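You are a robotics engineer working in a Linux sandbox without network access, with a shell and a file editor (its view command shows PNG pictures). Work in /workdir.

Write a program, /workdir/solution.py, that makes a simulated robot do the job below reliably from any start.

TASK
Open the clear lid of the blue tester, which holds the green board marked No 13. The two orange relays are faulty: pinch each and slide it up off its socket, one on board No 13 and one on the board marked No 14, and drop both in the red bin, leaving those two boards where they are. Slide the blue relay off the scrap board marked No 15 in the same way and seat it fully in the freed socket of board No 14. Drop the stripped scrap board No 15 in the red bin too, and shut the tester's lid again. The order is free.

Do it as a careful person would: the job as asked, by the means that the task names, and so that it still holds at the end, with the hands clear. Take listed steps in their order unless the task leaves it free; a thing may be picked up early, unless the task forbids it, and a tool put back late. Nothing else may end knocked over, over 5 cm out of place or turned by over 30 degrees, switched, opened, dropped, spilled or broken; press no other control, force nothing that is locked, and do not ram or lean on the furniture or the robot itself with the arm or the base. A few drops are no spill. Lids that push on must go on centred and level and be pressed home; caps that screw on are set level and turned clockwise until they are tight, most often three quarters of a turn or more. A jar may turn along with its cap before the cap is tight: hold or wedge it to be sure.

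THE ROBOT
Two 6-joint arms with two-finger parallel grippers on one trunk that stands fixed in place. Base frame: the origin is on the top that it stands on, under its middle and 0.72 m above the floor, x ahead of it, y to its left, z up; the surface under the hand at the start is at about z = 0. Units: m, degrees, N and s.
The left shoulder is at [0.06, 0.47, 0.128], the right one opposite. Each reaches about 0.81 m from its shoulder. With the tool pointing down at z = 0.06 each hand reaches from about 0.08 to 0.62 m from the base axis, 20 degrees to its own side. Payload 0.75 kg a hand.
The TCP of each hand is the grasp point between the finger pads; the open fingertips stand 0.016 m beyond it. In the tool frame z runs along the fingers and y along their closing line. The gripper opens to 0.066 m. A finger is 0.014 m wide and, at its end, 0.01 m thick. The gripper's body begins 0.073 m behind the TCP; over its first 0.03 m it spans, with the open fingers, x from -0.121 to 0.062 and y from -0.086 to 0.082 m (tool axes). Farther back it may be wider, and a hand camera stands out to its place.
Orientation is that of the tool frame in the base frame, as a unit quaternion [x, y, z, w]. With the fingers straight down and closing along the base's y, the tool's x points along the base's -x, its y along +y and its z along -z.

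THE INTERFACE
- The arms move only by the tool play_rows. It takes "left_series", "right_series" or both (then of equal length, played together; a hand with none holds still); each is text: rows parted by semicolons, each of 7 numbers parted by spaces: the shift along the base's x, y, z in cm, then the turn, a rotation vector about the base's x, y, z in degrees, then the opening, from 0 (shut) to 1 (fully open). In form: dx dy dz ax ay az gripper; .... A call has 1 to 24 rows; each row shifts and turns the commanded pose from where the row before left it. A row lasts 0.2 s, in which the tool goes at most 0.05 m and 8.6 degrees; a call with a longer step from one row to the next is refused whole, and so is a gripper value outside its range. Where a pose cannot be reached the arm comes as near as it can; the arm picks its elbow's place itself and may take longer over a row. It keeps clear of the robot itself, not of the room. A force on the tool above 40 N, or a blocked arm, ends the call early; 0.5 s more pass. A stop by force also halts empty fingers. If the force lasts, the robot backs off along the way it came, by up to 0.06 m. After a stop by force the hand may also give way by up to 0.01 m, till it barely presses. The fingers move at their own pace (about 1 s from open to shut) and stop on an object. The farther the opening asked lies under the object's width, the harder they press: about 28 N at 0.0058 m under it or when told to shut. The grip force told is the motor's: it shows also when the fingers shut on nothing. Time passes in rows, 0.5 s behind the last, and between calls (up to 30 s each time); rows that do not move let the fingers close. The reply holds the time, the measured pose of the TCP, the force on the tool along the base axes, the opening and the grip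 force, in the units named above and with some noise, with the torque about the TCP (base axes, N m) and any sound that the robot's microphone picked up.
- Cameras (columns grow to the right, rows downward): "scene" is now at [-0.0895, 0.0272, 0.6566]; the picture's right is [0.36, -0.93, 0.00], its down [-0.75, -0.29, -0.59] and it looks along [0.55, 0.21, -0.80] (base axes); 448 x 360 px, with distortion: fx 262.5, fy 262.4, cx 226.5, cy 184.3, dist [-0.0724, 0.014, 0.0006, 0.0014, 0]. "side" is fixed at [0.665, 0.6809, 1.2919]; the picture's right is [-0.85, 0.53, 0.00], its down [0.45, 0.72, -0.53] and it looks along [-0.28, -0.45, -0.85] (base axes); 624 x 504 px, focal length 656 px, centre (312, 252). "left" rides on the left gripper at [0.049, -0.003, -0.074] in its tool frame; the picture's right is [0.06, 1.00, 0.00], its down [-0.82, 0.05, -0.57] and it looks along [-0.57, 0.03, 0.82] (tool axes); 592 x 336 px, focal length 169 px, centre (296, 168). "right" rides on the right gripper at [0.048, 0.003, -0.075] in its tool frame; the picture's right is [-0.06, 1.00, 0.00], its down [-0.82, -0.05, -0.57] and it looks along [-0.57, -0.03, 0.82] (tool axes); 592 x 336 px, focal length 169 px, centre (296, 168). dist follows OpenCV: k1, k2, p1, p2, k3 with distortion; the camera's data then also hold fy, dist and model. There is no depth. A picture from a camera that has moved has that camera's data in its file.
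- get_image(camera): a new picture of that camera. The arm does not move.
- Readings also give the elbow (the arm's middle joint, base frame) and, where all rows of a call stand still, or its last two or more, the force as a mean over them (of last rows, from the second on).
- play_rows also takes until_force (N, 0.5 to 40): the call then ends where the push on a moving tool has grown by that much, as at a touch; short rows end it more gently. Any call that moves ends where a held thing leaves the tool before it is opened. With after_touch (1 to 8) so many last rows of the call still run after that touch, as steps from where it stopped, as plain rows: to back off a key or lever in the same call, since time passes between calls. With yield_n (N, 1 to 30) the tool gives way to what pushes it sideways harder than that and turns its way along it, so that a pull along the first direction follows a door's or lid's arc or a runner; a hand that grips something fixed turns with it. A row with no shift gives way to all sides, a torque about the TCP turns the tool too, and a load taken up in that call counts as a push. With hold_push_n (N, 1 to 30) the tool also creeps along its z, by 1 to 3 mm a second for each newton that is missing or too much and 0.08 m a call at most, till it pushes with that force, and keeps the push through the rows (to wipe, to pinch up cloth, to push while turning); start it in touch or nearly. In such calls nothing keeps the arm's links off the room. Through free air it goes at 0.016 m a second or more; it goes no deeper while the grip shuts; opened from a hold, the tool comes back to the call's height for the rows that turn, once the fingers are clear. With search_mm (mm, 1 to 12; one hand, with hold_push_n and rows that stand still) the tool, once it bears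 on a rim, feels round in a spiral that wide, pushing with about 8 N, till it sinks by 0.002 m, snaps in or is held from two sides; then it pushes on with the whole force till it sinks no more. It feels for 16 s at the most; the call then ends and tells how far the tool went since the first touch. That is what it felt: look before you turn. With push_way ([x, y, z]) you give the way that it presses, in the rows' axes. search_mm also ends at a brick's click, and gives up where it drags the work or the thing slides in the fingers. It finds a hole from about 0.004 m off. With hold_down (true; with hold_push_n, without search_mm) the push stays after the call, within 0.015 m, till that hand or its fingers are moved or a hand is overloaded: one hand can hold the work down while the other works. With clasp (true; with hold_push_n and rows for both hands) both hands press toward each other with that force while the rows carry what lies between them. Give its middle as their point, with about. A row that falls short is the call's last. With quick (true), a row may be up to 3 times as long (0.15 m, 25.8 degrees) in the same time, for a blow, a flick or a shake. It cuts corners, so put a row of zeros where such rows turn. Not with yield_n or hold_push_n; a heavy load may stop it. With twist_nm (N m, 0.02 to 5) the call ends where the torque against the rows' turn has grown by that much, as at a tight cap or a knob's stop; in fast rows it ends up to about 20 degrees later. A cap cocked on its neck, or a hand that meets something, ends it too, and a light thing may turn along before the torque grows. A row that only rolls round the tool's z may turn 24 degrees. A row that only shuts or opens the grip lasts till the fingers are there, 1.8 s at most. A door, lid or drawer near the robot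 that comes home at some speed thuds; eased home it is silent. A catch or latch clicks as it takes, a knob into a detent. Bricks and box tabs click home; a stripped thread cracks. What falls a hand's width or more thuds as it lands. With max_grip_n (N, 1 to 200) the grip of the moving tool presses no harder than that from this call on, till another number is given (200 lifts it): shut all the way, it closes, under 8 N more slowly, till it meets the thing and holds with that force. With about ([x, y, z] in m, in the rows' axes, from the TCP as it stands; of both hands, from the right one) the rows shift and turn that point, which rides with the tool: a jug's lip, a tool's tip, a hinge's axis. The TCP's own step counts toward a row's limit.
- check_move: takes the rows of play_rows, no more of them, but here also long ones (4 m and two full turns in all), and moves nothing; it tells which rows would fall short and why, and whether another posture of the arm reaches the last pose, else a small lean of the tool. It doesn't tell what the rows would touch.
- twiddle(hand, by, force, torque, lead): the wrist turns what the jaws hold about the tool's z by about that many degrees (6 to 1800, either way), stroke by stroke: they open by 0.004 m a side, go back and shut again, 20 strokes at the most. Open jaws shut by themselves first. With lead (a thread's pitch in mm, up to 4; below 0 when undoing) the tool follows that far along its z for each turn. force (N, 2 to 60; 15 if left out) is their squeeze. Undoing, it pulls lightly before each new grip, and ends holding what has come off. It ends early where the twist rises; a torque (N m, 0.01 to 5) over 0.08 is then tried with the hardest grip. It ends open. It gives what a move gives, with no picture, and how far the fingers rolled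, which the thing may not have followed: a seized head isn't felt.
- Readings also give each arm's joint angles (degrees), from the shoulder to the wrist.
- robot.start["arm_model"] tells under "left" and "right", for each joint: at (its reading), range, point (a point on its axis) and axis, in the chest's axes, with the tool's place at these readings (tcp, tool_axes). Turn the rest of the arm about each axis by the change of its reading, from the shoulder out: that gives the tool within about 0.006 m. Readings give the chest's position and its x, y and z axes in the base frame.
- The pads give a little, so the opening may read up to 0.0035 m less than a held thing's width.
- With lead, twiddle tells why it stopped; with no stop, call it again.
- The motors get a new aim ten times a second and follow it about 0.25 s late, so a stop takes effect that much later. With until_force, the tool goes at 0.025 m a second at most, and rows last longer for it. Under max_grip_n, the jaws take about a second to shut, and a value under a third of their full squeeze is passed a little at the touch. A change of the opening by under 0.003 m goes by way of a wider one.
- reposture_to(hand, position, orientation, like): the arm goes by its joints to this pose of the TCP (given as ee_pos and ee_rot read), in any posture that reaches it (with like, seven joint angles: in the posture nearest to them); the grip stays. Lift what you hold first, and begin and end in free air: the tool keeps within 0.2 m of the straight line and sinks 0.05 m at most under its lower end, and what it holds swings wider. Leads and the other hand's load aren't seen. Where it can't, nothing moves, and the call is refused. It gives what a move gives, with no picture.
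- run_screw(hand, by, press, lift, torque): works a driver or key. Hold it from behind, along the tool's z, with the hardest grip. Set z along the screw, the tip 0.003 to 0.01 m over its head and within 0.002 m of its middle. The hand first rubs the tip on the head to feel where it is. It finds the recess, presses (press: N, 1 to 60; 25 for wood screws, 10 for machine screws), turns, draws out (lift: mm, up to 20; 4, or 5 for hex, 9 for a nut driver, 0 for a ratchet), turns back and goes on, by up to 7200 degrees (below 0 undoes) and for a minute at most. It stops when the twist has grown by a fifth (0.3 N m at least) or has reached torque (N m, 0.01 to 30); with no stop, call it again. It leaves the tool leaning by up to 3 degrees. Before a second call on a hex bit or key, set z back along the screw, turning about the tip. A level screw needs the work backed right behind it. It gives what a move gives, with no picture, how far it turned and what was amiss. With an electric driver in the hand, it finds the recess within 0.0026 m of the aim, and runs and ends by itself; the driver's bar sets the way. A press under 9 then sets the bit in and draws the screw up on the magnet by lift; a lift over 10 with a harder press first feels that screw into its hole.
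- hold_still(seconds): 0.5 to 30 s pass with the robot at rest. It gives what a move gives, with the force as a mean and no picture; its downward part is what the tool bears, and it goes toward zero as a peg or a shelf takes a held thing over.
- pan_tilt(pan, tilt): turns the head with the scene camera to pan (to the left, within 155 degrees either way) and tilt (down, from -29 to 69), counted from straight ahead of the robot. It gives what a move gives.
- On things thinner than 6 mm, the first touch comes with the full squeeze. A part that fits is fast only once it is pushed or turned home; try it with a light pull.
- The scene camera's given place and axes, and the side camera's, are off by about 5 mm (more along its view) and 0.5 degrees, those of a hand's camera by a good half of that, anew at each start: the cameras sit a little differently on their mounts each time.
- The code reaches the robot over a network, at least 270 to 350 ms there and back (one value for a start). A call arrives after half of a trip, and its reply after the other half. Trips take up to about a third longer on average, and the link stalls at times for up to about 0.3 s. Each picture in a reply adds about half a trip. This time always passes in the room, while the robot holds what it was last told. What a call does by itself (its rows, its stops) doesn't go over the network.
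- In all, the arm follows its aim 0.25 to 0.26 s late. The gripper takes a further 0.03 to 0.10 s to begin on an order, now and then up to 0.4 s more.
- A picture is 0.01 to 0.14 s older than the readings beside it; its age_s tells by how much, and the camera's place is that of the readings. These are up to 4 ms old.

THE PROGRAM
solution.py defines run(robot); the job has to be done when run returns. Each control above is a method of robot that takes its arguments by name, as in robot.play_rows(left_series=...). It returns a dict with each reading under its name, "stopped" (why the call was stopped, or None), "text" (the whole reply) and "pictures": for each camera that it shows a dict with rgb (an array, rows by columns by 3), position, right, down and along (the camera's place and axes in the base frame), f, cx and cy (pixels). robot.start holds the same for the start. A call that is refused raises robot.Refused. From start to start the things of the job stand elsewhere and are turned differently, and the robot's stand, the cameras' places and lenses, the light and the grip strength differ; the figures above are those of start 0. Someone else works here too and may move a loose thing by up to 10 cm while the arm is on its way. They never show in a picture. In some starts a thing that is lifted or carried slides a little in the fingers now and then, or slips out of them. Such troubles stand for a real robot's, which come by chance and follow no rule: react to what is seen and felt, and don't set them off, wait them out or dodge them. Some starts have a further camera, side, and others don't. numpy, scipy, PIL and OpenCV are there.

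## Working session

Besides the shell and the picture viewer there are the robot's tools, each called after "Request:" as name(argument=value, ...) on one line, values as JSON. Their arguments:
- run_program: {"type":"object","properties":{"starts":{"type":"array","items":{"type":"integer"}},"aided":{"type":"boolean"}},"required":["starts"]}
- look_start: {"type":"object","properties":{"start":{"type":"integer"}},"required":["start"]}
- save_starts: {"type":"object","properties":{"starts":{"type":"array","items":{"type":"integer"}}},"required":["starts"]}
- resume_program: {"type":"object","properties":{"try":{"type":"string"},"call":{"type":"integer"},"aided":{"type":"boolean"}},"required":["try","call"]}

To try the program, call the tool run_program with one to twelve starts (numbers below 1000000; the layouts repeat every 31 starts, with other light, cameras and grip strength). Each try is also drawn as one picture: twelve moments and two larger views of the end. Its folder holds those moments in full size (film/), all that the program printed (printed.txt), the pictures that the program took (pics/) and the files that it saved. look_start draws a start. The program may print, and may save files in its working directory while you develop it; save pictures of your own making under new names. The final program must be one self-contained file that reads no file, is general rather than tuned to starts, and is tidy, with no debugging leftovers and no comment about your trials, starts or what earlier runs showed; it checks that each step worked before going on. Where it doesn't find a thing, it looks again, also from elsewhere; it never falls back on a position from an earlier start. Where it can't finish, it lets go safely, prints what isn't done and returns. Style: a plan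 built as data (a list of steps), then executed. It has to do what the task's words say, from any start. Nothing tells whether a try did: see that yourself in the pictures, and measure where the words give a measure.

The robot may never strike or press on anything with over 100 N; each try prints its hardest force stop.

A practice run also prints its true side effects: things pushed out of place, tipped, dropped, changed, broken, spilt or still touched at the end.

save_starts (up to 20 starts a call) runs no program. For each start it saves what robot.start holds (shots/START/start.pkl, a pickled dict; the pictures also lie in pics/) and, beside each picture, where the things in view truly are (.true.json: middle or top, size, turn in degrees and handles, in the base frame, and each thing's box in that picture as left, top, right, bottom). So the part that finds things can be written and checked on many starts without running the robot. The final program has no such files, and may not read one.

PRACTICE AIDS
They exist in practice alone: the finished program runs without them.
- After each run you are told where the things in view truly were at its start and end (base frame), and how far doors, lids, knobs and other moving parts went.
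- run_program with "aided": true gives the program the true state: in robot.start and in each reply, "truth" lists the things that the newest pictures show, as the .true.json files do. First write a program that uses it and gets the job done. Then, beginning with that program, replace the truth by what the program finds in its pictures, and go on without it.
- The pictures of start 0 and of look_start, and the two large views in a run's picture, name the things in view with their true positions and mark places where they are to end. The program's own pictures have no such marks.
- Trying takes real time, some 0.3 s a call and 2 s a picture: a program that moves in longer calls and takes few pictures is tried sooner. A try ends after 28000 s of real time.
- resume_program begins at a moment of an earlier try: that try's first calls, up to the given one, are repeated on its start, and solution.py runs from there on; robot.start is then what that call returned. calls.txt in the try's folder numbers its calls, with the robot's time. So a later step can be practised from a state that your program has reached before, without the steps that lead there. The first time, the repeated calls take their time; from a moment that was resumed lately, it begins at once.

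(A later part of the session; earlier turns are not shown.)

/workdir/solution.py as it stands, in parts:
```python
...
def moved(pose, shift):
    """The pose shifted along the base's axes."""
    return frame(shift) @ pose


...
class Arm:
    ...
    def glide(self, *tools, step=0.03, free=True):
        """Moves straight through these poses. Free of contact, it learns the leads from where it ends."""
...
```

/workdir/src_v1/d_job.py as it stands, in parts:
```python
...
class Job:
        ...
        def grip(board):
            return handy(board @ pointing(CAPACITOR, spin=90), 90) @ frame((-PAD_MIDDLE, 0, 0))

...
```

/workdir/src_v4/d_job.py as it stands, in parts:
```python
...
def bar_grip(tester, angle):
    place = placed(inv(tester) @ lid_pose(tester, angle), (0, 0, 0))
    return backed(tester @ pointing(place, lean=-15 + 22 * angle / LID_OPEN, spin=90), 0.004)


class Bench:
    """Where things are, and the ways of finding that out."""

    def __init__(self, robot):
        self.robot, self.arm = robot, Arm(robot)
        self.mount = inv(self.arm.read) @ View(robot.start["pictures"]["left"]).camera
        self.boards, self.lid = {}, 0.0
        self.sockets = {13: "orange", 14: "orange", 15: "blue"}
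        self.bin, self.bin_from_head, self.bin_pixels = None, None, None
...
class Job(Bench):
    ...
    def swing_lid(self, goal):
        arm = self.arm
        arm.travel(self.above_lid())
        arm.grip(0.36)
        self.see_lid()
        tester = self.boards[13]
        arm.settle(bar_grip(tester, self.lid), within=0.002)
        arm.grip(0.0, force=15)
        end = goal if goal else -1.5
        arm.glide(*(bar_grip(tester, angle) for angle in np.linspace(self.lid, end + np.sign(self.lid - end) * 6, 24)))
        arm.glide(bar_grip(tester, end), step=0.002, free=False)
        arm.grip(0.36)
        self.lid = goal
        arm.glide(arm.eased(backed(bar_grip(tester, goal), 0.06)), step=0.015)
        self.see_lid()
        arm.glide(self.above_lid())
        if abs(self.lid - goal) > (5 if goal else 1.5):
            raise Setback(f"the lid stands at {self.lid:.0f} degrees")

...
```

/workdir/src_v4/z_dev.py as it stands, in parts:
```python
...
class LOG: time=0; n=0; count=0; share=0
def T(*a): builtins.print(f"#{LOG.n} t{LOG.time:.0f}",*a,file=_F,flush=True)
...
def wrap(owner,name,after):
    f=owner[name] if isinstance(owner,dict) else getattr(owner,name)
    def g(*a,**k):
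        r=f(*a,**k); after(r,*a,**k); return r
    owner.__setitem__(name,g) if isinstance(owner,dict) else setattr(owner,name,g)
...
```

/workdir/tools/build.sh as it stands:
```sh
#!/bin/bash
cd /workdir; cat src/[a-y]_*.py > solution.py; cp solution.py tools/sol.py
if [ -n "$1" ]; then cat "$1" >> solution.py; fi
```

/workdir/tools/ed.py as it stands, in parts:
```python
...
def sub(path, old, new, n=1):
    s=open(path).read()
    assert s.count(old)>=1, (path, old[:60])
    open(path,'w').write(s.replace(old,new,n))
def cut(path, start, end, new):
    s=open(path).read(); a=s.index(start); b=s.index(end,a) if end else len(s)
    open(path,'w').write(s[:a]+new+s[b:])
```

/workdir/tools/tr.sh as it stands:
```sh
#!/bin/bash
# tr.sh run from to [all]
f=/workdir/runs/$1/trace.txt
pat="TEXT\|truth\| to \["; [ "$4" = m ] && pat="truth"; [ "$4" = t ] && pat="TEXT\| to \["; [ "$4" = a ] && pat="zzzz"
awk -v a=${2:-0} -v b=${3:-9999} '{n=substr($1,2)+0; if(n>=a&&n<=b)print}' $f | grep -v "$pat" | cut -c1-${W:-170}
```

Request:
run_program(starts=[93,94,95,96,97,98])

```text
start 93: the program ran to its end; ended at 528 s after 216 calls; force stops 0; side effects: none; picture: runs/036_start93/film.png
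truly, at the start (base frame, m): tester lid middle [0.386, 0.42, 0.089], turned to -0.0 degrees (shut 0.0, open 85.0); relay middle [0.392, 0.472, 0.069], turned -90.0 degrees; reject bin middle [0.317, -0.035, 0.063], turned 85.0 degrees; relay middle [0.222, 0.202, 0.017], turned -90.0 degrees; relay middle [0.382, 0.202, 0.017], turned -90.0 degrees; relay socket of board No 14 top [0.222, 0.202, 0.002], turned -90.0 degrees; circuit board middle [0.38, 0.15, 0.01], turned -90.0 degrees; lid middle [0.43, -0.47, 0.236], turned -90.0 degrees; tester power switch middle [0.267, 0.335, 0.071], turned to 0.0 degrees (shut 0.0, open 90.0); deionised water bottle middle [0.43, -0.47, 0.122], turned -90.0 degrees; tester start button middle [0.267, 0.385, 0.061], slid to -0.0 (shut 0.0, open 0.004); antistatic brush middle [0.27, -0.5, 0.018], turned -90.0 degrees; circuit board middle [0.39, 0.42, 0.062], turned -90.0 degrees; board tester middle [0.355, 0.42, 0.035], turned -90.0 degrees; spare gripper jaw middle [0.26, -0.41, 0.006], turned -90.0 degrees; circuit board middle [0.435, -0.66, 0.064], turned -90.0 degrees
truly, at the end (base frame, m): tester lid middle [0.386, 0.42, 0.089], turned to -0.0 degrees (shut 0.0, open 85.0); relay middle [0.245, 0.006, 0.02], turned 120.0 degrees; reject bin middle [0.316, -0.035, 0.063], turned 85.0 degrees; relay middle [0.31, -0.036, 0.019], turned -98.0 degrees; relay middle [0.223, 0.2, 0.017], turned -90.0 degrees; relay socket of board No 14 top [0.223, 0.201, 0.002], turned -90.0 degrees; circuit board middle [0.354, -0.032, 0.038], turned 174.0 degrees; lid middle [0.43, -0.47, 0.236], turned -90.0 degrees; tester power switch middle [0.267, 0.335, 0.071], turned to 0.0 degrees (shut 0.0, open 90.0); tester start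 button middle [0.267, 0.385, 0.061], slid to -0.0 (shut 0.0, open 0.004); deionised water bottle middle [0.43, -0.47, 0.122], turned -90.0 degrees; antistatic brush middle [0.27, -0.5, 0.018], turned -90.0 degrees; circuit board middle [0.39, 0.419, 0.062], turned -90.0 degrees; board tester middle [0.355, 0.42, 0.035], turned -90.0 degrees; spare gripper jaw middle [0.26, -0.41, 0.006], turned -90.0 degrees; circuit board middle [0.221, 0.149, 0.01], turned -90.0 degrees
truly, parts that move: tester lid turns from 0 (shut) to 85 (open) degrees: -0 at the start, -0 to 83 on the way, -0 at the end; tester power switch turns from 0 (shut) to 90 (open) degrees: 0 at the start, 0 to 0 on the way, 0 at the end; tester start button slides from 0 (shut) to 4 (open) mm: -0 at the start, -0 to -0 on the way, -0 at the end
#71   setback: the arm fell short of its aim
#169   setback: stopped in row 14 (left hand): the held thing left the tool; the commanded pose is now the measured
#216 All done.

start 94: the program ran to its end; ended at 382 s after 156 calls; force stops 0; side effects: none; picture: runs/036_start94/film.png
truly, at the start (base frame, m): tester lid middle [0.386, 0.37, 0.089], turned to -0.0 degrees (shut 0.0, open 85.0); relay middle [0.392, 0.422, 0.069], turned -90.0 degrees; reject bin middle [0.335, -0.09, 0.063], turned 100.0 degrees; relay middle [0.222, 0.152, 0.017], turned -90.0 degrees; relay middle [0.382, 0.152, 0.017], turned -90.0 degrees; relay socket of board No 14 top [0.222, 0.152, 0.002], turned -90.0 degrees; circuit board middle [0.38, 0.1, 0.01], turned -90.0 degrees; lid middle [0.43, -0.52, 0.236], turned -90.0 degrees; tester power switch middle [0.267, 0.285, 0.071], turned to 0.0 degrees (shut 0.0, open 90.0); deionised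 water bottle middle [0.43, -0.52, 0.122], turned -90.0 degrees; tester start button middle [0.267, 0.335, 0.061], slid to -0.0 (shut 0.0, open 0.004); circuit board middle [0.39, 0.37, 0.062], turned -90.0 degrees; board tester middle [0.355, 0.37, 0.035], turned -90.0 degrees; antistatic brush middle [0.27, -0.55, 0.018], turned -90.0 degrees; spare gripper jaw middle [0.26, -0.46, 0.006], turned -90.0 degrees; stock bin middle [0.315, -0.295, 0.063], turned -90.0 degrees
truly, at the end (base frame, m): tester lid middle [0.386, 0.37, 0.089], turned to -0.0 degrees (shut 0.0, open 85.0); relay middle [0.257, -0.139, 0.019], turned -160.0 degrees; reject bin middle [0.335, -0.089, 0.063], turned 100.0 degrees; relay middle [0.39, -0.092, 0.019], turned -53.0 degrees; relay middle [0.222, 0.152, 0.017], turned -90.0 degrees; relay socket of board No 14 top [0.222, 0.153, 0.002], turned -90.0 degrees; circuit board middle [0.334, -0.093, 0.044], turned -170.0 degrees; lid middle [0.43, -0.52, 0.236], turned -90.0 degrees; tester power switch middle [0.267, 0.285, 0.071], turned to 0.0 degrees (shut 0.0, open 90.0); tester start button middle [0.267, 0.335, 0.061], slid to -0.0 (shut 0.0, open 0.004); deionised water bottle middle [0.43, -0.52, 0.122], turned -90.0 degrees; circuit board middle [0.39, 0.37, 0.062], turned -90.0 degrees; board tester middle [0.355, 0.37, 0.035], turned -90.0 degrees; antistatic brush middle [0.27, -0.55, 0.018], turned -90.0 degrees; spare gripper jaw middle [0.26, -0.46, 0.006], turned -90.0 degrees; stock bin middle [0.315, -0.295, 0.063], turned -90.0 degrees
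truly, parts that move: tester lid turns from 0 (shut) to 85 (open) degrees: -0 at the start, -0 to 84.5 on the way, -0 at the end; tester power switch turns from 0 (shut) to 90 (open) degrees: 0 at the start, 0 to 0 on the way, 0 at the end; tester start button slides from 0 (shut) to 4 (open) mm: -0 at the start, -0 to -0 on the way, -0 at the end
#156 All done.

start 95: the program ran to its end; ended at 404 s after 166 calls; force stops 0; side effects: none; picture: runs/036_start95/film.png
truly, at the start (base frame, m): tester lid middle [0.386, 0.37, 0.089], turned to -0.0 degrees (shut 0.0, open 85.0); relay middle [0.392, 0.422, 0.069], turned -90.0 degrees; reject bin middle [0.406, -0.095, 0.063], turned 85.0 degrees; relay middle [0.222, 0.152, 0.017], turned -90.0 degrees; relay middle [0.382, 0.152, 0.017], turned -90.0 degrees; relay socket of board No 14 top [0.222, 0.152, 0.002], turned -90.0 degrees; circuit board middle [0.38, 0.1, 0.01], turned -90.0 degrees; lid middle [0.43, -0.52, 0.236], turned -90.0 degrees; deionised water bottle middle [0.43, -0.52, 0.122], turned -90.0 degrees; tester start button middle [0.267, 0.335, 0.061], slid to -0.0 (shut 0.0, open 0.004); tester power switch middle [0.267, 0.285, 0.071], turned to 0.0 degrees (shut 0.0, open 90.0); circuit board middle [0.39, 0.37, 0.062], turned -90.0 degrees; board tester middle [0.355, 0.37, 0.035], turned -90.0 degrees; antistatic brush middle [0.27, -0.55, 0.018], turned -90.0 degrees; spare gripper jaw middle [0.26, -0.46, 0.006], turned -90.0 degrees; stock bin middle [0.315, -0.295, 0.063], turned -90.0 degrees
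truly, at the end (base frame, m): tester lid middle [0.386, 0.37, 0.089], turned to -0.0 degrees (shut 0.0, open 85.0); relay middle [0.335, -0.121, 0.02], turned -38.0 degrees; reject bin middle [0.406, -0.094, 0.063], turned 86.0 degrees; relay middle [0.448, -0.132, 0.02], turned 51.0 degrees; relay middle [0.223, 0.15, 0.017], turned -90.0 degrees; relay socket of board No 14 top [0.223, 0.15, 0.002], turned -90.0 degrees; circuit board middle [0.403, -0.076, 0.037], turned 176.0 degrees; lid middle [0.43, -0.52, 0.236], turned -90.0 degrees; tester power switch middle [0.267, 0.285, 0.071], turned to 0.0 degrees (shut 0.0, open 90.0); tester start button middle [0.267, 0.335, 0.061], slid to -0.0 (shut 0.0, open 0.004); deionised water bottle middle [0.43, -0.52, 0.122], turned -90.0 degrees; circuit board middle [0.39, 0.37, 0.062], turned -90.0 degrees; board tester middle [0.355, 0.37, 0.035], turned -90.0 degrees; antistatic brush middle [0.27, -0.55, 0.018], turned -90.0 degrees; spare gripper jaw middle [0.26, -0.46, 0.006], turned -90.0 degrees; stock bin middle [0.315, -0.295, 0.063], turned -90.0 degrees
truly, parts that move: tester lid turns from 0 (shut) to 85 (open) degrees: -0 at the start, -0 to 84.6 on the way, -0 at the end; tester start button slides from 0 (shut) to 4 (open) mm: -0 at the start, -0 to -0 on the way, -0 at the end; tester power switch turns from 0 (shut) to 90 (open) degrees: 0 at the start, 0 to 0 on the way, 0 at the end; loader magazine door turns from 0 (shut) to 90 (open) degrees: 0 at the start, 0 to 0 on the way, 0 at the end
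#166 All done.

start 96: the program ran to its end; ended at 385 s after 163 calls; force stops 0; side effects: none; picture: runs/036_start96/film.png
truly, at the start (base frame, m): tester lid middle [0.386, 0.47, 0.089], turned to -0.0 degrees (shut 0.0, open 85.0); relay middle [0.392, 0.522, 0.069], turned -90.0 degrees; reject bin middle [0.369, 0.017, 0.063], turned -92.0 degrees; relay middle [0.222, 0.252, 0.017], turned -90.0 degrees; relay middle [0.382, 0.252, 0.017], turned -90.0 degrees; relay socket of board No 14 top [0.222, 0.252, 0.002], turned -90.0 degrees; circuit board middle [0.38, 0.2, 0.01], turned -90.0 degrees; lid middle [0.43, -0.42, 0.236], turned -90.0 degrees; deionised water bottle middle [0.43, -0.42, 0.122], turned -90.0 degrees; antistatic brush middle [0.27, -0.45, 0.018], turned -90.0 degrees; tester power switch middle [0.267, 0.385, 0.071], turned to 0.0 degrees (shut 0.0, open 90.0); circuit board middle [0.435, -0.61, 0.064], turned -90.0 degrees; tester start button middle [0.267, 0.435, 0.061], slid to -0.0 (shut 0.0, open 0.004); spare gripper jaw middle [0.26, -0.36, 0.006], turned -90.0 degrees; circuit board middle [0.475, -0.61, 0.064], turned -90.0 degrees; circuit board middle [0.515, -0.61, 0.064], turned -90.0 degrees
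truly, at the end (base frame, m): tester lid middle [0.386, 0.47, 0.089], turned to -0.0 degrees (shut 0.0, open 85.0); relay middle [0.29, 0.005, 0.029], turned -101.0 degrees; reject bin middle [0.369, 0.018, 0.063], turned -92.0 degrees; relay middle [0.417, 0.009, 0.019], turned -96.0 degrees; relay middle [0.224, 0.25, 0.017], turned -90.0 degrees; relay socket of board No 14 top [0.223, 0.251, 0.002], turned -90.0 degrees; circuit board middle [0.357, 0.037, 0.048], turned 174.0 degrees; lid middle [0.43, -0.42, 0.236], turned -90.0 degrees; tester power switch middle [0.267, 0.385, 0.071], turned to 0.0 degrees (shut 0.0, open 90.0); deionised water bottle middle [0.43, -0.42, 0.122], turned -90.0 degrees; tester start button middle [0.267, 0.435, 0.061], slid to -0.0 (shut 0.0, open 0.004); antistatic brush middle [0.27, -0.45, 0.018], turned -90.0 degrees; circuit board middle [0.221, 0.199, 0.01], turned -90.0 degrees; circuit board middle [0.435, -0.61, 0.064], turned -90.0 degrees; spare gripper jaw middle [0.26, -0.36, 0.006], turned -90.0 degrees; circuit board middle [0.389, 0.471, 0.062], turned -90.0 degrees
truly, parts that move: tester lid turns from 0 (shut) to 85 (open) degrees: -0 at the start, -0 to 83.6 on the way, -0 at the end; tester power switch turns from 0 (shut) to 90 (open) degrees: 0 at the start, 0 to 0 on the way, 0 at the end; tester start button slides from 0 (shut) to 4 (open) mm: -0 at the start, -0 to -0 on the way, -0 at the end; loader magazine door turns from 0 (shut) to 90 (open) degrees: 0 at the start, 0 to 0 on the way, 0 at the end
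#163 All done.

start 97: the program ran to its end; ended at 414 s after 179 calls; force stops 1, the hardest at 40 N; side effects: none; picture: runs/036_start97/film.png
truly, at the start (base frame, m): tester lid middle [0.386, 0.47, 0.089], turned to -0.0 degrees (shut 0.0, open 85.0); relay middle [0.392, 0.522, 0.069], turned -90.0 degrees; reject bin middle [0.416, -0.004, 0.063], turned -88.0 degrees; relay middle [0.222, 0.252, 0.017], turned -90.0 degrees; relay middle [0.382, 0.252, 0.017], turned -90.0 degrees; relay socket of board No 14 top [0.222, 0.252, 0.002], turned -90.0 degrees; circuit board middle [0.38, 0.2, 0.01], turned -90.0 degrees; lid middle [0.43, -0.42, 0.236], turned -90.0 degrees; deionised water bottle middle [0.43, -0.42, 0.122], turned -90.0 degrees; tester power switch middle [0.267, 0.385, 0.071], turned to 0.0 degrees (shut 0.0, open 90.0); tester start button middle [0.267, 0.435, 0.061], slid to -0.0 (shut 0.0, open 0.004); antistatic brush middle [0.27, -0.45, 0.018], turned -90.0 degrees; circuit board middle [0.435, -0.61, 0.064], turned -90.0 degrees; circuit board middle [0.39, 0.47, 0.062], turned -90.0 degrees; spare gripper jaw middle [0.26, -0.36, 0.006], turned -90.0 degrees; board tester middle [0.355, 0.47, 0.035], turned -90.0 degrees
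truly, at the end (base frame, m): tester lid middle [0.386, 0.47, 0.089], turned to 0.0 degrees (shut 0.0, open 85.0); relay middle [0.357, -0.027, 0.019], turned -74.0 degrees; reject bin middle [0.416, -0.004, 0.063], turned -88.0 degrees; relay middle [0.436, -0.015, 0.019], turned -74.0 degrees; relay middle [0.224, 0.249, 0.017], turned -90.0 degrees; relay socket of board No 14 top [0.223, 0.25, 0.002], turned -90.0 degrees; circuit board middle [0.406, 0.013, 0.039], turned -178.0 degrees; lid middle [0.43, -0.42, 0.236], turned -90.0 degrees; tester power switch middle [0.267, 0.385, 0.071], turned to 0.0 degrees (shut 0.0, open 90.0); deionised water bottle middle [0.43, -0.42, 0.122], turned -90.0 degrees; tester start button middle [0.267, 0.435, 0.061], slid to -0.0 (shut 0.0, open 0.004); antistatic brush middle [0.27, -0.45, 0.018], turned -90.0 degrees; circuit board middle [0.221, 0.198, 0.01], turned -90.0 degrees; circuit board middle [0.435, -0.61, 0.064], turned -90.0 degrees; spare gripper jaw middle [0.26, -0.36, 0.006], turned -90.0 degrees; circuit board middle [0.389, 0.47, 0.062], turned -90.0 degrees
truly, parts that move: tester lid turns from 0 (shut) to 85 (open) degrees: -0 at the start, -0 to 84.7 on the way, 0 at the end; tester power switch turns from 0 (shut) to 90 (open) degrees: 0 at the start, 0 to 0 on the way, 0 at the end; tester start button slides from 0 (shut) to 4 (open) mm: -0 at the start, -0 to -0 on the way, -0 at the end; loader magazine door turns from 0 (shut) to 90 (open) degrees: 0 at the start, 0 to 0 on the way, 0 at the end
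#71   setback: stopped in row 3 (left hand): the force on the tool passed its limit at 40 N (the readings are from
#179 All done.

start 98: the program ran to its end; ended at 404 s after 171 calls; force stops 0; side effects: none; picture: runs/036_start98/film.png
truly, at the start (base frame, m): tester lid middle [0.386, 0.42, 0.089], turned to -0.0 degrees (shut 0.0, open 85.0); relay middle [0.392, 0.472, 0.069], turned -90.0 degrees; reject bin middle [0.249, -0.049, 0.063], turned -74.0 degrees; relay middle [0.222, 0.202, 0.017], turned -90.0 degrees; relay middle [0.382, 0.202, 0.017], turned -90.0 degrees; relay socket of board No 14 top [0.222, 0.202, 0.002], turned -90.0 degrees; circuit board middle [0.38, 0.15, 0.01], turned -90.0 degrees; lid middle [0.43, -0.47, 0.236], turned -90.0 degrees; tester power switch middle [0.267, 0.335, 0.071], turned to 0.0 degrees (shut 0.0, open 90.0); deionised water bottle middle [0.43, -0.47, 0.122], turned -90.0 degrees; tester start button middle [0.267, 0.385, 0.061], slid to -0.0 (shut 0.0, open 0.004); antistatic brush middle [0.27, -0.5, 0.018], turned -90.0 degrees; circuit board middle [0.39, 0.42, 0.062], turned -90.0 degrees; spare gripper jaw middle [0.26, -0.41, 0.006], turned -90.0 degrees; board tester middle [0.355, 0.42, 0.035], turned -90.0 degrees; circuit board middle [0.435, -0.66, 0.064], turned -90.0 degrees
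truly, at the end (base frame, m): tester lid middle [0.386, 0.42, 0.089], turned to -0.0 degrees (shut 0.0, open 85.0); relay middle [0.197, -0.098, 0.019], turned 100.0 degrees; reject bin middle [0.249, -0.05, 0.063], turned -74.0 degrees; relay middle [0.3, -0.03, 0.019], turned -68.0 degrees; relay middle [0.222, 0.201, 0.017], turned -90.0 degrees; relay socket of board No 14 top [0.222, 0.202, 0.002], turned -90.0 degrees; circuit board middle [0.231, -0.038, 0.041], turned -163.0 degrees; lid middle [0.43, -0.47, 0.236], turned -90.0 degrees; tester power switch middle [0.267, 0.335, 0.071], turned to 0.0 degrees (shut 0.0, open 90.0); tester start button middle [0.267, 0.385, 0.061], slid to -0.0 (shut 0.0, open 0.004); deionised water bottle middle [0.43, -0.47, 0.122], turned -90.0 degrees; antistatic brush middle [0.27, -0.5, 0.018], turned -90.0 degrees; circuit board middle [0.39, 0.418, 0.062], turned -90.0 degrees; spare gripper jaw middle [0.26, -0.41, 0.006], turned -90.0 degrees; board tester middle [0.355, 0.42, 0.035], turned -90.0 degrees; circuit board middle [0.22, 0.15, 0.01], turned -90.0 degrees
truly, parts that move: tester lid turns from 0 (shut) to 85 (open) degrees: -0 at the start, -0 to 83.6 on the way, -0 at the end; tester power switch turns from 0 (shut) to 90 (open) degrees: 0 at the start, 0 to 0 on the way, 0 at the end; tester start button slides from 0 (shut) to 4 (open) mm: -0 at the start, -0 to -0 on the way, -0 at the end
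#171 All done.
```

```bash
cd /workdir; W=250 tools/tr.sh 036_start97 58 84 m; echo; W=250 tools/tr.sh 036_start93 62 80 m
```

```text
#58 t149  to [318.6  21.9 200. ] lean 0 err [ 0.3 -0.6 -8. ][0.7 0.2 0.2] op 42.9
#59 t149     see_bin 0.97 [420.5   1.3   0. ][  -0.    -0.  -177.1]
#59 t149     area 0.0029
#59 t149 == shut the tester's lid
#62 t160  to [359.6 467.9 287. ] lean 0 err [-0.6 -0.5 -1.3][ 0.2 -0.  -0. ] op 42.9
#64 t165  to [531.3 466.6 277.8] lean 1 err [-1.  -0.7  5.1][ 0.1 -0.5  0.1] op 23.7
#65 t165     board 49 [-3.   3.   0.8][0.8 0.7 1.1]
#65 t165     lid 84.5
#66 t170  to [524.7 469.  217.8] lean 7 err [0.7 0.5 2.3][ 0.2 -0.5 -0. ] op 23.7
#67 t172  to [524.7 469.  217.8] lean 7 err [ 0.7  0.3 -2.1][0.2 0.3 0.1] op 23.7
#68 t173  to [524.7 469.  217.8] lean 7 err [ 0.6  0.2 -3.4][0.1 0.4 0.1] op 23.7
#69 t175  to [524.7 469.  217.8] lean 7 err [ 0.1 -0.1 -4.5][-0.   0.4  0.1] op 23.7
#71 t179 TEXT ['stopped in row 3 (left hand): the force on the tool passed its limit at 40 N (the readings are from after the stop); the commanded pose is now the measured one']
#71 t179 ==   setback: stopped in row 3 (left hand): the force on the tool passed its limit at 40 N (the readings are from after the stop); the commanded pose is now the measured one
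#74 t184  to [532.1 468.7 273.3] lean 0 err [ 2.4 -1.3 -4.9][-0.   0.6  0.1] op 31.7
#76 t189  to [359.3 467.1 287. ] lean 0 err [ 2.8 -0.5  0.8][ 0.1 -0.6  0.2] op 31.7
#78 t194  to [532.4 469.1 277.3] lean 3 err [-2.1  0.3  6.8][-0.  -1.2  0. ] op 23.6
#79 t194     board 51 [ 0.9  0.2 -0.5][-0.4 -0.2 -0.1]
#79 t194     lid 84.5
#80 t199  to [524.9 470.4 217.8] lean 7 err [-0.9 -0.3  3.9][ 0.  -0.4  0.1] op 23.6
#81 t200  to [524.9 470.4 217.8] lean 7 err [ 0.1 -0.3  0.5][ 0.  -0.1  0.1] op 23.6
#84 t210  to [331.3 468.6 147. ] lean 14 err [2.  2.2 3.7][ 0.8 -1.1 -0.4] op 7.6

#62 t173  to [358.6 424.4 287. ] lean 0 err [-1.7 -1.9  1.6][-0.2 -0.3 -0.5] op 42.9
#64 t178  to [527.3 426.  278.7] lean 1 err [-0.3 -2.2  3.4][-0.1 -0.4 -0.1] op 23.9
#65 t178     board 64 [-2.2 -7.1 -1.1][-2.2  0.4 -3.9]
#65 t178     lid 83.5
#66 t183  to [521.  418.6 218.7] lean 7 err [ 0.6 -1.3  0.4][-0.2  0.   0.2] op 23.9
#69 t193  to [330.4 429.6 147. ] lean 14 err [  1.4 -13.2   0.7][-2.6 -0.3  0.5] op 7.6
#70 t197  to [322.8 430.1 132.1] lean 15 err [  2.4 -12.9   4.6][-2.5 -0.9  0.4] op 7.6
#71 t199 TEXT ["left hand out of reach, approached as far as the arm can: row 1 (row 1: the arm can't take that pose from this posture; short by 0.0 m and 3.0 degrees)"]
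#71 t199 ==   setback: the arm fell short of its aim
#74 t205  to [308.1 420.8 193.7] lean 17 err [-0.4  2.1  2.2][ 0.3 -0.3 -0. ] op 47.8
#76 t209  to [358.5 428.  287. ] lean 0 err [-3.3  1.4  2.3][ 0.2 -0.7 -0. ] op 47.8
#78 t214  to [528.5 418.1 278.3] lean 1 err [-2.3  2.9  3. ][ 0.2 -0.4  0.2] op 23.6
#79 t214     board 50 [ 0.7 -0.2 -0.4][ 0.5  0.3 -0. ]
#79 t214     lid 33.5
#80 t218  to [360.4 426.  287. ] lean 0 err [-0.8  2.2 -0.6][ 0.4  0.3 -0.2] op 23.6
```

```bash
cd /workdir; cat > /tmp/e8.py <<'EOF'
from ed import *
sub(J, '''class Bench:''', '''def followed(tester, angle, tool):
    """The tester's pose, shifted across the way of its lid's handle until that lies where this tool holds it."""
    off = (tool - bar_grip(tester, angle))[:3, 3]
    way = (bar_grip(tester, angle + 1) - bar_grip(tester, angle))[:3, 3]
    return moved(tester, off - way * (off @ way) / (way @ way))


class Bench:''')
cut(J, '        end = goal if goal else -1.5\n', '        arm.grip(0.36)\n        self.lid = goal', '''        end = goal if goal else -2
        for stop in np.linspace(self.lid, end + np.sign(self.lid - end) * 6, 5)[1:]:
            tester = followed(tester, self.lid, arm.tool)
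            arm.glide(*(bar_grip(tester, angle) for angle in np.linspace(self.lid, stop, 6)[1:]), free=False)
            self.lid = stop
        tester = followed(tester, self.lid, arm.tool)
        arm.glide(bar_grip(tester, end), step=0.002, free=False)
''')
EOF
tools/py /tmp/e8.py; sed -n '/def swing_lid/,/def scrap_relay/p' src/d_job.py
cat > src/z_lid.py <<'EOF'

PLAN=[p for p in PLAN if 'lid' in p[0] or 'find' in p[0]]
def _f(r,s,reply): LOG.f=np.array(reply['left_ft_force'])
wrap(Arm,'note',_f)
wrap(Arm,'glide',lambda r,s,*t,**k:s.jaws==0 and T('   F',LOG.f))
EOF
tools/build.sh src/z_dev.py; cat src/z_lid.py >> solution.py
```

```text
    def swing_lid(self, goal):
        arm = self.arm
        arm.travel(self.above_lid())
        arm.grip(0.36)
        self.see_lid()
        tester = self.boards[13]
        arm.settle(bar_grip(tester, self.lid), within=0.002)
        arm.grip(0.0, force=15)
        end = goal if goal else -2
        for stop in np.linspace(self.lid, end + np.sign(self.lid - end) * 6, 5)[1:]:
            tester = followed(tester, self.lid, arm.tool)
            arm.glide(*(bar_grip(tester, angle) for angle in np.linspace(self.lid, stop, 6)[1:]), free=False)
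            self.lid = stop
        tester = followed(tester, self.lid, arm.tool)
        arm.glide(bar_grip(tester, end), step=0.002, free=False)
        arm.grip(0.36)
        self.lid = goal
        arm.glide(arm.eased(backed(bar_grip(tester, goal), 0.06)), step=0.015)
        self.see_lid()
        arm.glide(self.above_lid())
        if abs(self.lid - goal) > (5 if goal else 1.5):
            raise Setback(f"the lid stands at {self.lid:.0f} degrees")

    def scrap_relay(self, number):
```

Request:
run_program(starts=[93,97,70,95], aided=true)

```text
start 93: the program ran to its end; ended at 134 s after 53 calls; force stops 0; side effects: none; picture: runs/037_start93/film.png
truly, at the start (base frame, m): tester lid middle [0.386, 0.42, 0.089], turned to -0.0 degrees (shut 0.0, open 85.0); relay middle [0.392, 0.472, 0.069], turned -90.0 degrees; reject bin middle [0.317, -0.035, 0.063], turned 85.0 degrees; relay middle [0.222, 0.202, 0.017], turned -90.0 degrees; relay middle [0.382, 0.202, 0.017], turned -90.0 degrees; relay socket of board No 14 top [0.222, 0.202, 0.002], turned -90.0 degrees; circuit board middle [0.38, 0.15, 0.01], turned -90.0 degrees; lid middle [0.43, -0.47, 0.236], turned -90.0 degrees; tester power switch middle [0.267, 0.335, 0.071], turned to 0.0 degrees (shut 0.0, open 90.0); deionised water bottle middle [0.43, -0.47, 0.122], turned -90.0 degrees; tester start button middle [0.267, 0.385, 0.061], slid to -0.0 (shut 0.0, open 0.004); antistatic brush middle [0.27, -0.5, 0.018], turned -90.0 degrees; circuit board middle [0.39, 0.42, 0.062], turned -90.0 degrees; board tester middle [0.355, 0.42, 0.035], turned -90.0 degrees; spare gripper jaw middle [0.26, -0.41, 0.006], turned -90.0 degrees; circuit board middle [0.435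, -0.66, 0.064], turned -90.0 degrees
truly, at the end (base frame, m): tester lid middle [0.386, 0.42, 0.089], turned to -0.0 degrees (shut 0.0, open 85.0); relay middle [0.392, 0.472, 0.069], turned -90.0 degrees; reject bin middle [0.317, -0.035, 0.063], turned 85.0 degrees; relay middle [0.222, 0.202, 0.017], turned -90.0 degrees; relay middle [0.382, 0.202, 0.017], turned -90.0 degrees; relay socket of board No 14 top [0.222, 0.202, 0.002], turned -90.0 degrees; circuit board middle [0.38, 0.15, 0.01], turned -90.0 degrees; lid middle [0.43, -0.47, 0.236], turned -90.0 degrees; circuit board middle [0.39, 0.42, 0.062], turned -90.0 degrees; tester start button middle [0.267, 0.385, 0.061], slid to -0.0 (shut 0.0, open 0.004); tester power switch middle [0.267, 0.335, 0.071], turned to 0.0 degrees (shut 0.0, open 90.0); board tester middle [0.355, 0.42, 0.035], turned -90.0 degrees; deionised water bottle middle [0.43, -0.47, 0.122], turned -90.0 degrees; antistatic brush middle [0.27, -0.5, 0.018], turned -90.0 degrees; spare gripper jaw middle [0.26, -0.41, 0.006], turned -90.0 degrees; circuit board middle [0.435, -0.66, 0.064], turned -90.0 degrees
truly, parts that move: tester lid turns from 0 (shut) to 85 (open) degrees: -0 at the start, -0 to 82 on the way, -0 at the end; tester power switch turns from 0 (shut) to 90 (open) degrees: 0 at the start, 0 to 0 on the way, 0 at the end; tester start button slides from 0 (shut) to 4 (open) mm: -0 at the start, -0 to -0 on the way, -0 at the end
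#53 All done.

start 97: the program ran to its end; ended at 132 s after 55 calls; force stops 0; side effects: none; picture: runs/037_start97/film.png
truly, at the start (base frame, m): tester lid middle [0.386, 0.47, 0.089], turned to -0.0 degrees (shut 0.0, open 85.0); relay middle [0.392, 0.522, 0.069], turned -90.0 degrees; reject bin middle [0.416, -0.004, 0.063], turned -88.0 degrees; relay middle [0.222, 0.252, 0.017], turned -90.0 degrees; relay middle [0.382, 0.252, 0.017], turned -90.0 degrees; relay socket of board No 14 top [0.222, 0.252, 0.002], turned -90.0 degrees; circuit board middle [0.38, 0.2, 0.01], turned -90.0 degrees; lid middle [0.43, -0.42, 0.236], turned -90.0 degrees; deionised water bottle middle [0.43, -0.42, 0.122], turned -90.0 degrees; tester power switch middle [0.267, 0.385, 0.071], turned to 0.0 degrees (shut 0.0, open 90.0); tester start button middle [0.267, 0.435, 0.061], slid to -0.0 (shut 0.0, open 0.004); antistatic brush middle [0.27, -0.45, 0.018], turned -90.0 degrees; circuit board middle [0.435, -0.61, 0.064], turned -90.0 degrees; circuit board middle [0.39, 0.47, 0.062], turned -90.0 degrees; spare gripper jaw middle [0.26, -0.36, 0.006], turned -90.0 degrees; board tester middle [0.355, 0.47, 0.035], turned -90.0 degrees
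truly, at the end (base frame, m): tester lid middle [0.386, 0.47, 0.089], turned to 0.1 degrees (shut 0.0, open 85.0); relay middle [0.392, 0.522, 0.069], turned -90.0 degrees; reject bin middle [0.416, -0.004, 0.063], turned -88.0 degrees; relay middle [0.222, 0.252, 0.017], turned -90.0 degrees; relay middle [0.382, 0.252, 0.017], turned -90.0 degrees; relay socket of board No 14 top [0.222, 0.252, 0.002], turned -90.0 degrees; circuit board middle [0.38, 0.2, 0.01], turned -90.0 degrees; lid middle [0.43, -0.42, 0.236], turned -90.0 degrees; circuit board middle [0.39, 0.47, 0.062], turned -90.0 degrees; tester start button middle [0.267, 0.435, 0.061], slid to -0.0 (shut 0.0, open 0.004); tester power switch middle [0.267, 0.385, 0.071], turned to 0.0 degrees (shut 0.0, open 90.0); board tester middle [0.355, 0.47, 0.035], turned -90.0 degrees; deionised water bottle middle [0.43, -0.42, 0.122], turned -90.0 degrees; antistatic brush middle [0.27, -0.45, 0.018], turned -90.0 degrees; circuit board middle [0.435, -0.61, 0.064], turned -90.0 degrees; spare gripper jaw middle [0.26, -0.36, 0.006], turned -90.0 degrees
truly, parts that move: tester lid turns from 0 (shut) to 85 (open) degrees: -0 at the start, -0 to 83.3 on the way, 0.1 at the end; tester power switch turns from 0 (shut) to 90 (open) degrees: 0 at the start, 0 to 0 on the way, 0 at the end; tester start button slides from 0 (shut) to 4 (open) mm: -0 at the start, -0 to -0 on the way, -0 at the end
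#55 All done.

start 70: the program ran to its end; ended at 125 s after 54 calls; force stops 0; side effects: none; picture: runs/037_start70/film.png
truly, at the start (base frame, m): tester lid middle [0.386, 0.47, 0.089], turned to -0.0 degrees (shut 0.0, open 85.0); relay middle [0.392, 0.522, 0.069], turned -90.0 degrees; reject bin middle [0.358, 0.017, 0.063], turned 94.0 degrees; relay middle [0.222, 0.252, 0.017], turned -90.0 degrees; relay middle [0.382, 0.252, 0.017], turned -90.0 degrees; relay socket of board No 14 top [0.222, 0.252, 0.002], turned -90.0 degrees; circuit board middle [0.38, 0.2, 0.01], turned -90.0 degrees; lid middle [0.43, -0.42, 0.236], turned -90.0 degrees; tester power switch middle [0.267, 0.385, 0.071], turned to 0.0 degrees (shut 0.0, open 90.0); deionised water bottle middle [0.43, -0.42, 0.122], turned -90.0 degrees; tester start button middle [0.267, 0.435, 0.061], slid to -0.0 (shut 0.0, open 0.004); circuit board middle [0.39, 0.47, 0.062], turned -90.0 degrees; antistatic brush middle [0.27, -0.45, 0.018], turned -90.0 degrees; board tester middle [0.355, 0.47, 0.035], turned -90.0 degrees; circuit board middle [0.435, -0.61, 0.064], turned -90.0 degrees; spare gripper jaw middle [0.26, -0.36, 0.006], turned -90.0 degrees
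truly, at the end (base frame, m): tester lid middle [0.386, 0.47, 0.089], turned to -0.0 degrees (shut 0.0, open 85.0); relay middle [0.392, 0.522, 0.069], turned -90.0 degrees; reject bin middle [0.358, 0.017, 0.063], turned 94.0 degrees; relay middle [0.222, 0.252, 0.017], turned -90.0 degrees; relay middle [0.382, 0.252, 0.017], turned -90.0 degrees; relay socket of board No 14 top [0.222, 0.252, 0.002], turned -90.0 degrees; circuit board middle [0.38, 0.2, 0.01], turned -90.0 degrees; lid middle [0.43, -0.42, 0.236], turned -90.0 degrees; circuit board middle [0.39, 0.47, 0.062], turned -90.0 degrees; tester start button middle [0.267, 0.435, 0.061], slid to -0.0 (shut 0.0, open 0.004); tester power switch middle [0.267, 0.385, 0.071], turned to 0.0 degrees (shut 0.0, open 90.0); board tester middle [0.355, 0.47, 0.035], turned -90.0 degrees; deionised water bottle middle [0.43, -0.42, 0.122], turned -90.0 degrees; antistatic brush middle [0.27, -0.45, 0.018], turned -90.0 degrees; circuit board middle [0.435, -0.61, 0.064], turned -90.0 degrees; spare gripper jaw middle [0.26, -0.36, 0.006], turned -90.0 degrees
truly, parts that move: tester lid turns from 0 (shut) to 85 (open) degrees: -0 at the start, -0 to 83.7 on the way, -0 at the end; tester power switch turns from 0 (shut) to 90 (open) degrees: 0 at the start, 0 to 0 on the way, 0 at the end; tester start button slides from 0 (shut) to 4 (open) mm: -0 at the start, -0 to -0 on the way, -0 at the end
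#54 All done.

start 95: the program ran to its end; ended at 139 s after 57 calls; force stops 0; side effects: none; picture: runs/037_start95/film.png
truly, at the start (base frame, m): tester lid middle [0.386, 0.37, 0.089], turned to -0.0 degrees (shut 0.0, open 85.0); relay middle [0.392, 0.422, 0.069], turned -90.0 degrees; reject bin middle [0.406, -0.095, 0.063], turned 85.0 degrees; relay middle [0.222, 0.152, 0.017], turned -90.0 degrees; relay middle [0.382, 0.152, 0.017], turned -90.0 degrees; relay socket of board No 14 top [0.222, 0.152, 0.002], turned -90.0 degrees; circuit board middle [0.38, 0.1, 0.01], turned -90.0 degrees; lid middle [0.43, -0.52, 0.236], turned -90.0 degrees; deionised water bottle middle [0.43, -0.52, 0.122], turned -90.0 degrees; tester start button middle [0.267, 0.335, 0.061], slid to -0.0 (shut 0.0, open 0.004); tester power switch middle [0.267, 0.285, 0.071], turned to 0.0 degrees (shut 0.0, open 90.0); circuit board middle [0.39, 0.37, 0.062], turned -90.0 degrees; board tester middle [0.355, 0.37, 0.035], turned -90.0 degrees; antistatic brush middle [0.27, -0.55, 0.018], turned -90.0 degrees; spare gripper jaw middle [0.26, -0.46, 0.006], turned -90.0 degrees; stock bin middle [0.315, -0.295, 0.063], turned -90.0 degrees
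truly, at the end (base frame, m): tester lid middle [0.386, 0.37, 0.089], turned to -0.0 degrees (shut 0.0, open 85.0); relay middle [0.392, 0.422, 0.069], turned -90.0 degrees; reject bin middle [0.406, -0.095, 0.063], turned 85.0 degrees; relay middle [0.222, 0.152, 0.017], turned -90.0 degrees; relay middle [0.382, 0.152, 0.017], turned -90.0 degrees; relay socket of board No 14 top [0.222, 0.152, 0.002], turned -90.0 degrees; circuit board middle [0.38, 0.1, 0.01], turned -90.0 degrees; lid middle [0.43, -0.52, 0.236], turned -90.0 degrees; circuit board middle [0.39, 0.37, 0.062], turned -90.0 degrees; tester start button middle [0.267, 0.335, 0.061], slid to -0.0 (shut 0.0, open 0.004); tester power switch middle [0.267, 0.285, 0.071], turned to 0.0 degrees (shut 0.0, open 90.0); board tester middle [0.355, 0.37, 0.035], turned -90.0 degrees; deionised water bottle middle [0.43, -0.52, 0.122], turned -90.0 degrees; antistatic brush middle [0.27, -0.55, 0.018], turned -90.0 degrees; spare gripper jaw middle [0.26, -0.46, 0.006], turned -90.0 degrees; stock bin middle [0.315, -0.295, 0.063], turned -90.0 degrees
truly, parts that move: tester lid turns from 0 (shut) to 85 (open) degrees: -0 at the start, -0 to 83.8 on the way, -0 at the end; tester start button slides from 0 (shut) to 4 (open) mm: -0 at the start, -0 to -0 on the way, -0 at the end; tester power switch turns from 0 (shut) to 90 (open) degrees: 0 at the start, 0 to 0 on the way, 0 at the end
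#57 All done.
```

```bash
cd /workdir && ls && wc -l src/*.py && cat tools/build.sh && W=200 tools/tr.sh 037_start93 0 99 m | head -80
```

```text
body.py
explib.py
explib2.py
pics
runs
shots
solution.py
src
src_v1
src_v2
src_v3
src_v4
start0
tools
view
   89 src/a_head.py
  409 src/b_vision.py
  193 src/c_arm.py
  702 src/d_job.py
   43 src/z_dev.py
   40 src/z_drop.py
   34 src/z_exp.py
   17 src/z_lean.py
    5 src/z_lid.py
   12 src/z_roll.py
 1544 total
#!/bin/bash
cd /workdir; cat src/[a-y]_*.py > solution.py; cp solution.py tools/sol.py
if [ -n "$1" ]; then cat "$1" >> solution.py; fi
#0 t0 == find the boards and the bin
#3 t4  to [284.4 307.6 329.1] lean 0 err [-0.2 -0.3  0.1][ 0.  0. -0.] op 65.7
#5 t9  to [210. 125. 210.] lean 0 err [ 0.8  1.5 -3.1][0.3 0.2 0. ] op 65.7
#7 t9     board 76 [205.3 139.2  -1.4][-2.2  2.3 -1.7]
#8 t16  to [210.8 126.5 207.7] lean 3 err [ 0.5 -0.3  1.2][-0.1 -0.1  0.1] op 65.7
#10 t22  to [360. 420. 210.] lean 0 err [-1.4 -0.1  1.8][-0.2 -0.3  0.1] op 65.7
#12 t22     board 10 None
#12 t22     board 0 None
#12 t22     board 71 [396.9 411.7  56.4][-1.5 -3.3 -1.8]
#13 t36  to [335. 140. 210.] lean 0 err [1.3 1.2 2.5][-0.4 -0.1 -0.3] op 65.7
#15 t36     board 57 [367.6 149.1  -1.9][ 1.2  2.4 -2. ]
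#16 t36     mount [ 47.7  -1.4 -73.4][-28.  -26.4  83.6] 0.5918367346938775
#17 t36     watch_bin True 0.69 [312.2 -37.8  -0. ][ 0.   0.  -5.1]
#17 t36 == open the tester's lid
#19 t50  to [358.  416.8 287. ] lean 0 err [-1.4 -1.8 -1. ][-0.2 -0.  -0.3] op 65.7
#21 t55  to [308.5 418.4 193.8] lean 15 err [-1.2  0.4  1.4][-0.3  0.1  0. ] op 24.0
#22 t55     board 68 [ 0.2 -0.7 -1.4][1.1 0.3 0.2]
#22 t55     lid 0.0
#23 t60  to [325.  414.1 135.9] lean 15 err [ 1.5 -0.7  1.4][-0.1 -0.   0. ] op 24.0
#24 t62  to [325.  414.1 135.9] lean 15 err [ 0.4 -0.2  2.3][-0.  -0.3  0. ] op 24.0
#25 t64  to [325.  414.1 135.9] lean 15 err [-0.3 -0.3  1. ][-0.  -0.1  0. ] op 24.0
#27 t68  to [354.9 412.9 180.1] lean 10 err [-1.7  0.3 -0.9][ 0.1  0.5 -0. ] op 7.8
#27 t68    F [-2.8  1.4 -4.1]
#28 t71  to [398.  412.  211.7] lean 5 err [-1.6  1.7 -0.2][0.3 0.3 0. ] op 7.8
#28 t71    F [-6.9  2.2 -4.3]
#29 t74  to [449.2 412.2 227.4] lean 0 err [-0.9  2.4  0.4][-0.   0.4 -0.3] op 7.8
#29 t74    F [-5.4  1.9 -1.1]
#30 t77  to [502.8 413.1 225.4] lean 5 err [-0.6  2.8  0.7][ 0.1 -0.1 -0.5] op 7.8
#30 t77    F [1.2 1.3 4.1]
#31 t80  to [519.1 415.4 221.5] lean 7 err [ 0.1  0.9 -0.2][ 0.  -0.  -0.4] op 7.8
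#31 t80    F [-20.5   2.5 -12.3]
#33 t84  to [526.4 415.2 281. ] lean 1 err [ 1.6 -0.1 -2. ][0.1 0.6 0.3] op 23.6
#34 t87  to [527.7 408.5 278.7] lean 1 err [ 2.1  0.1 -2. ][-0.   0.3 -0.3] op 23.6
#35 t87     board 62 [ 2.2 12.9 -1.6][-0.8  0.1 -1.4]
#35 t87     lid 82.0
#36 t92  to [361.7 429.9 287. ] lean 0 err [ 1.   0.9 -0.7][-0.   0.   0.1] op 23.6
#36 t92 == shut the tester's lid
#38 t95  to [361.7 429.9 287. ] lean 0 err [ 0.6  0.2 -1.4][0.1 0.  0.1] op 23.6
#40 t100  to [527.3 421.2 279.6] lean 1 err [-2.3  0.4  1.9][-0.1 -0.4 -0.1] op 23.6
#41 t100     board 64 [-0.4 -0.6  0.3][ 0.3 -0.2 -0.1]
#41 t100     lid 82.0
#42 t106  to [519.1 419.6 220. ] lean 7 err [-0.4 -0.1  0.5][-0.  -0.1 -0.3] op 23.6
#44 t111  to [465.4 422.4 227.3] lean 2 err [ 1.5 -4.3 -0.5][-0.3 -0.4  0.2] op 7.7
#44 t111    F [11.4 -3.2  6.1]
#45 t114  to [412.1 421.1 215.6] lean 4 err [ 0.4 -3.8 -0.1][-0.6 -0.2  0.3] op 7.7
#45 t114    F [ 9.6 -3.6  8.7]
#46 t116  to [365.7 419.9 187.2] lean 9 err [ 0.4 -3.1  1.1][-0.7 -0.4  0.5] op 7.7
#46 t116    F [ 9.8 -2.5  7.1]
#47 t119  to [331.  418.7 145.6] lean 14 err [ 0.3 -1.6  2.5][-0.6 -0.8  0.6] op 7.7
#47 t119    F [ 6.1 -3.1  4.9]
#48 t123  to [322.6 417.6 131. ] lean 16 err [ 2.2 -0.2  5.5][-0.3 -1.2  1. ] op 7.7
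#48 t123    F [ 7.4 -1.3  8.1]
#50 t127  to [309.4 418.3 194.1] lean 15 err [-2.1 -0.6 -0.7][ 0.  -0.5  0.1] op 23.7
#51 t130  to [311.1 431.  193.8] lean 15 err [-1.8 -0.3  1.6][-0.1 -0.3  0.1] op 23.7
#52 t130     board 62 [ -1.1 -12.5   0.8][0.2 0.1 1.5]
#52 t130     lid 0.0
#53 t133  to [359.6 414.4 287. ] lean 0 err [-0.3 -0.5  2.5][-0.2 -0.5 -0.2] op 23.7
#53 t133 == All done.
```

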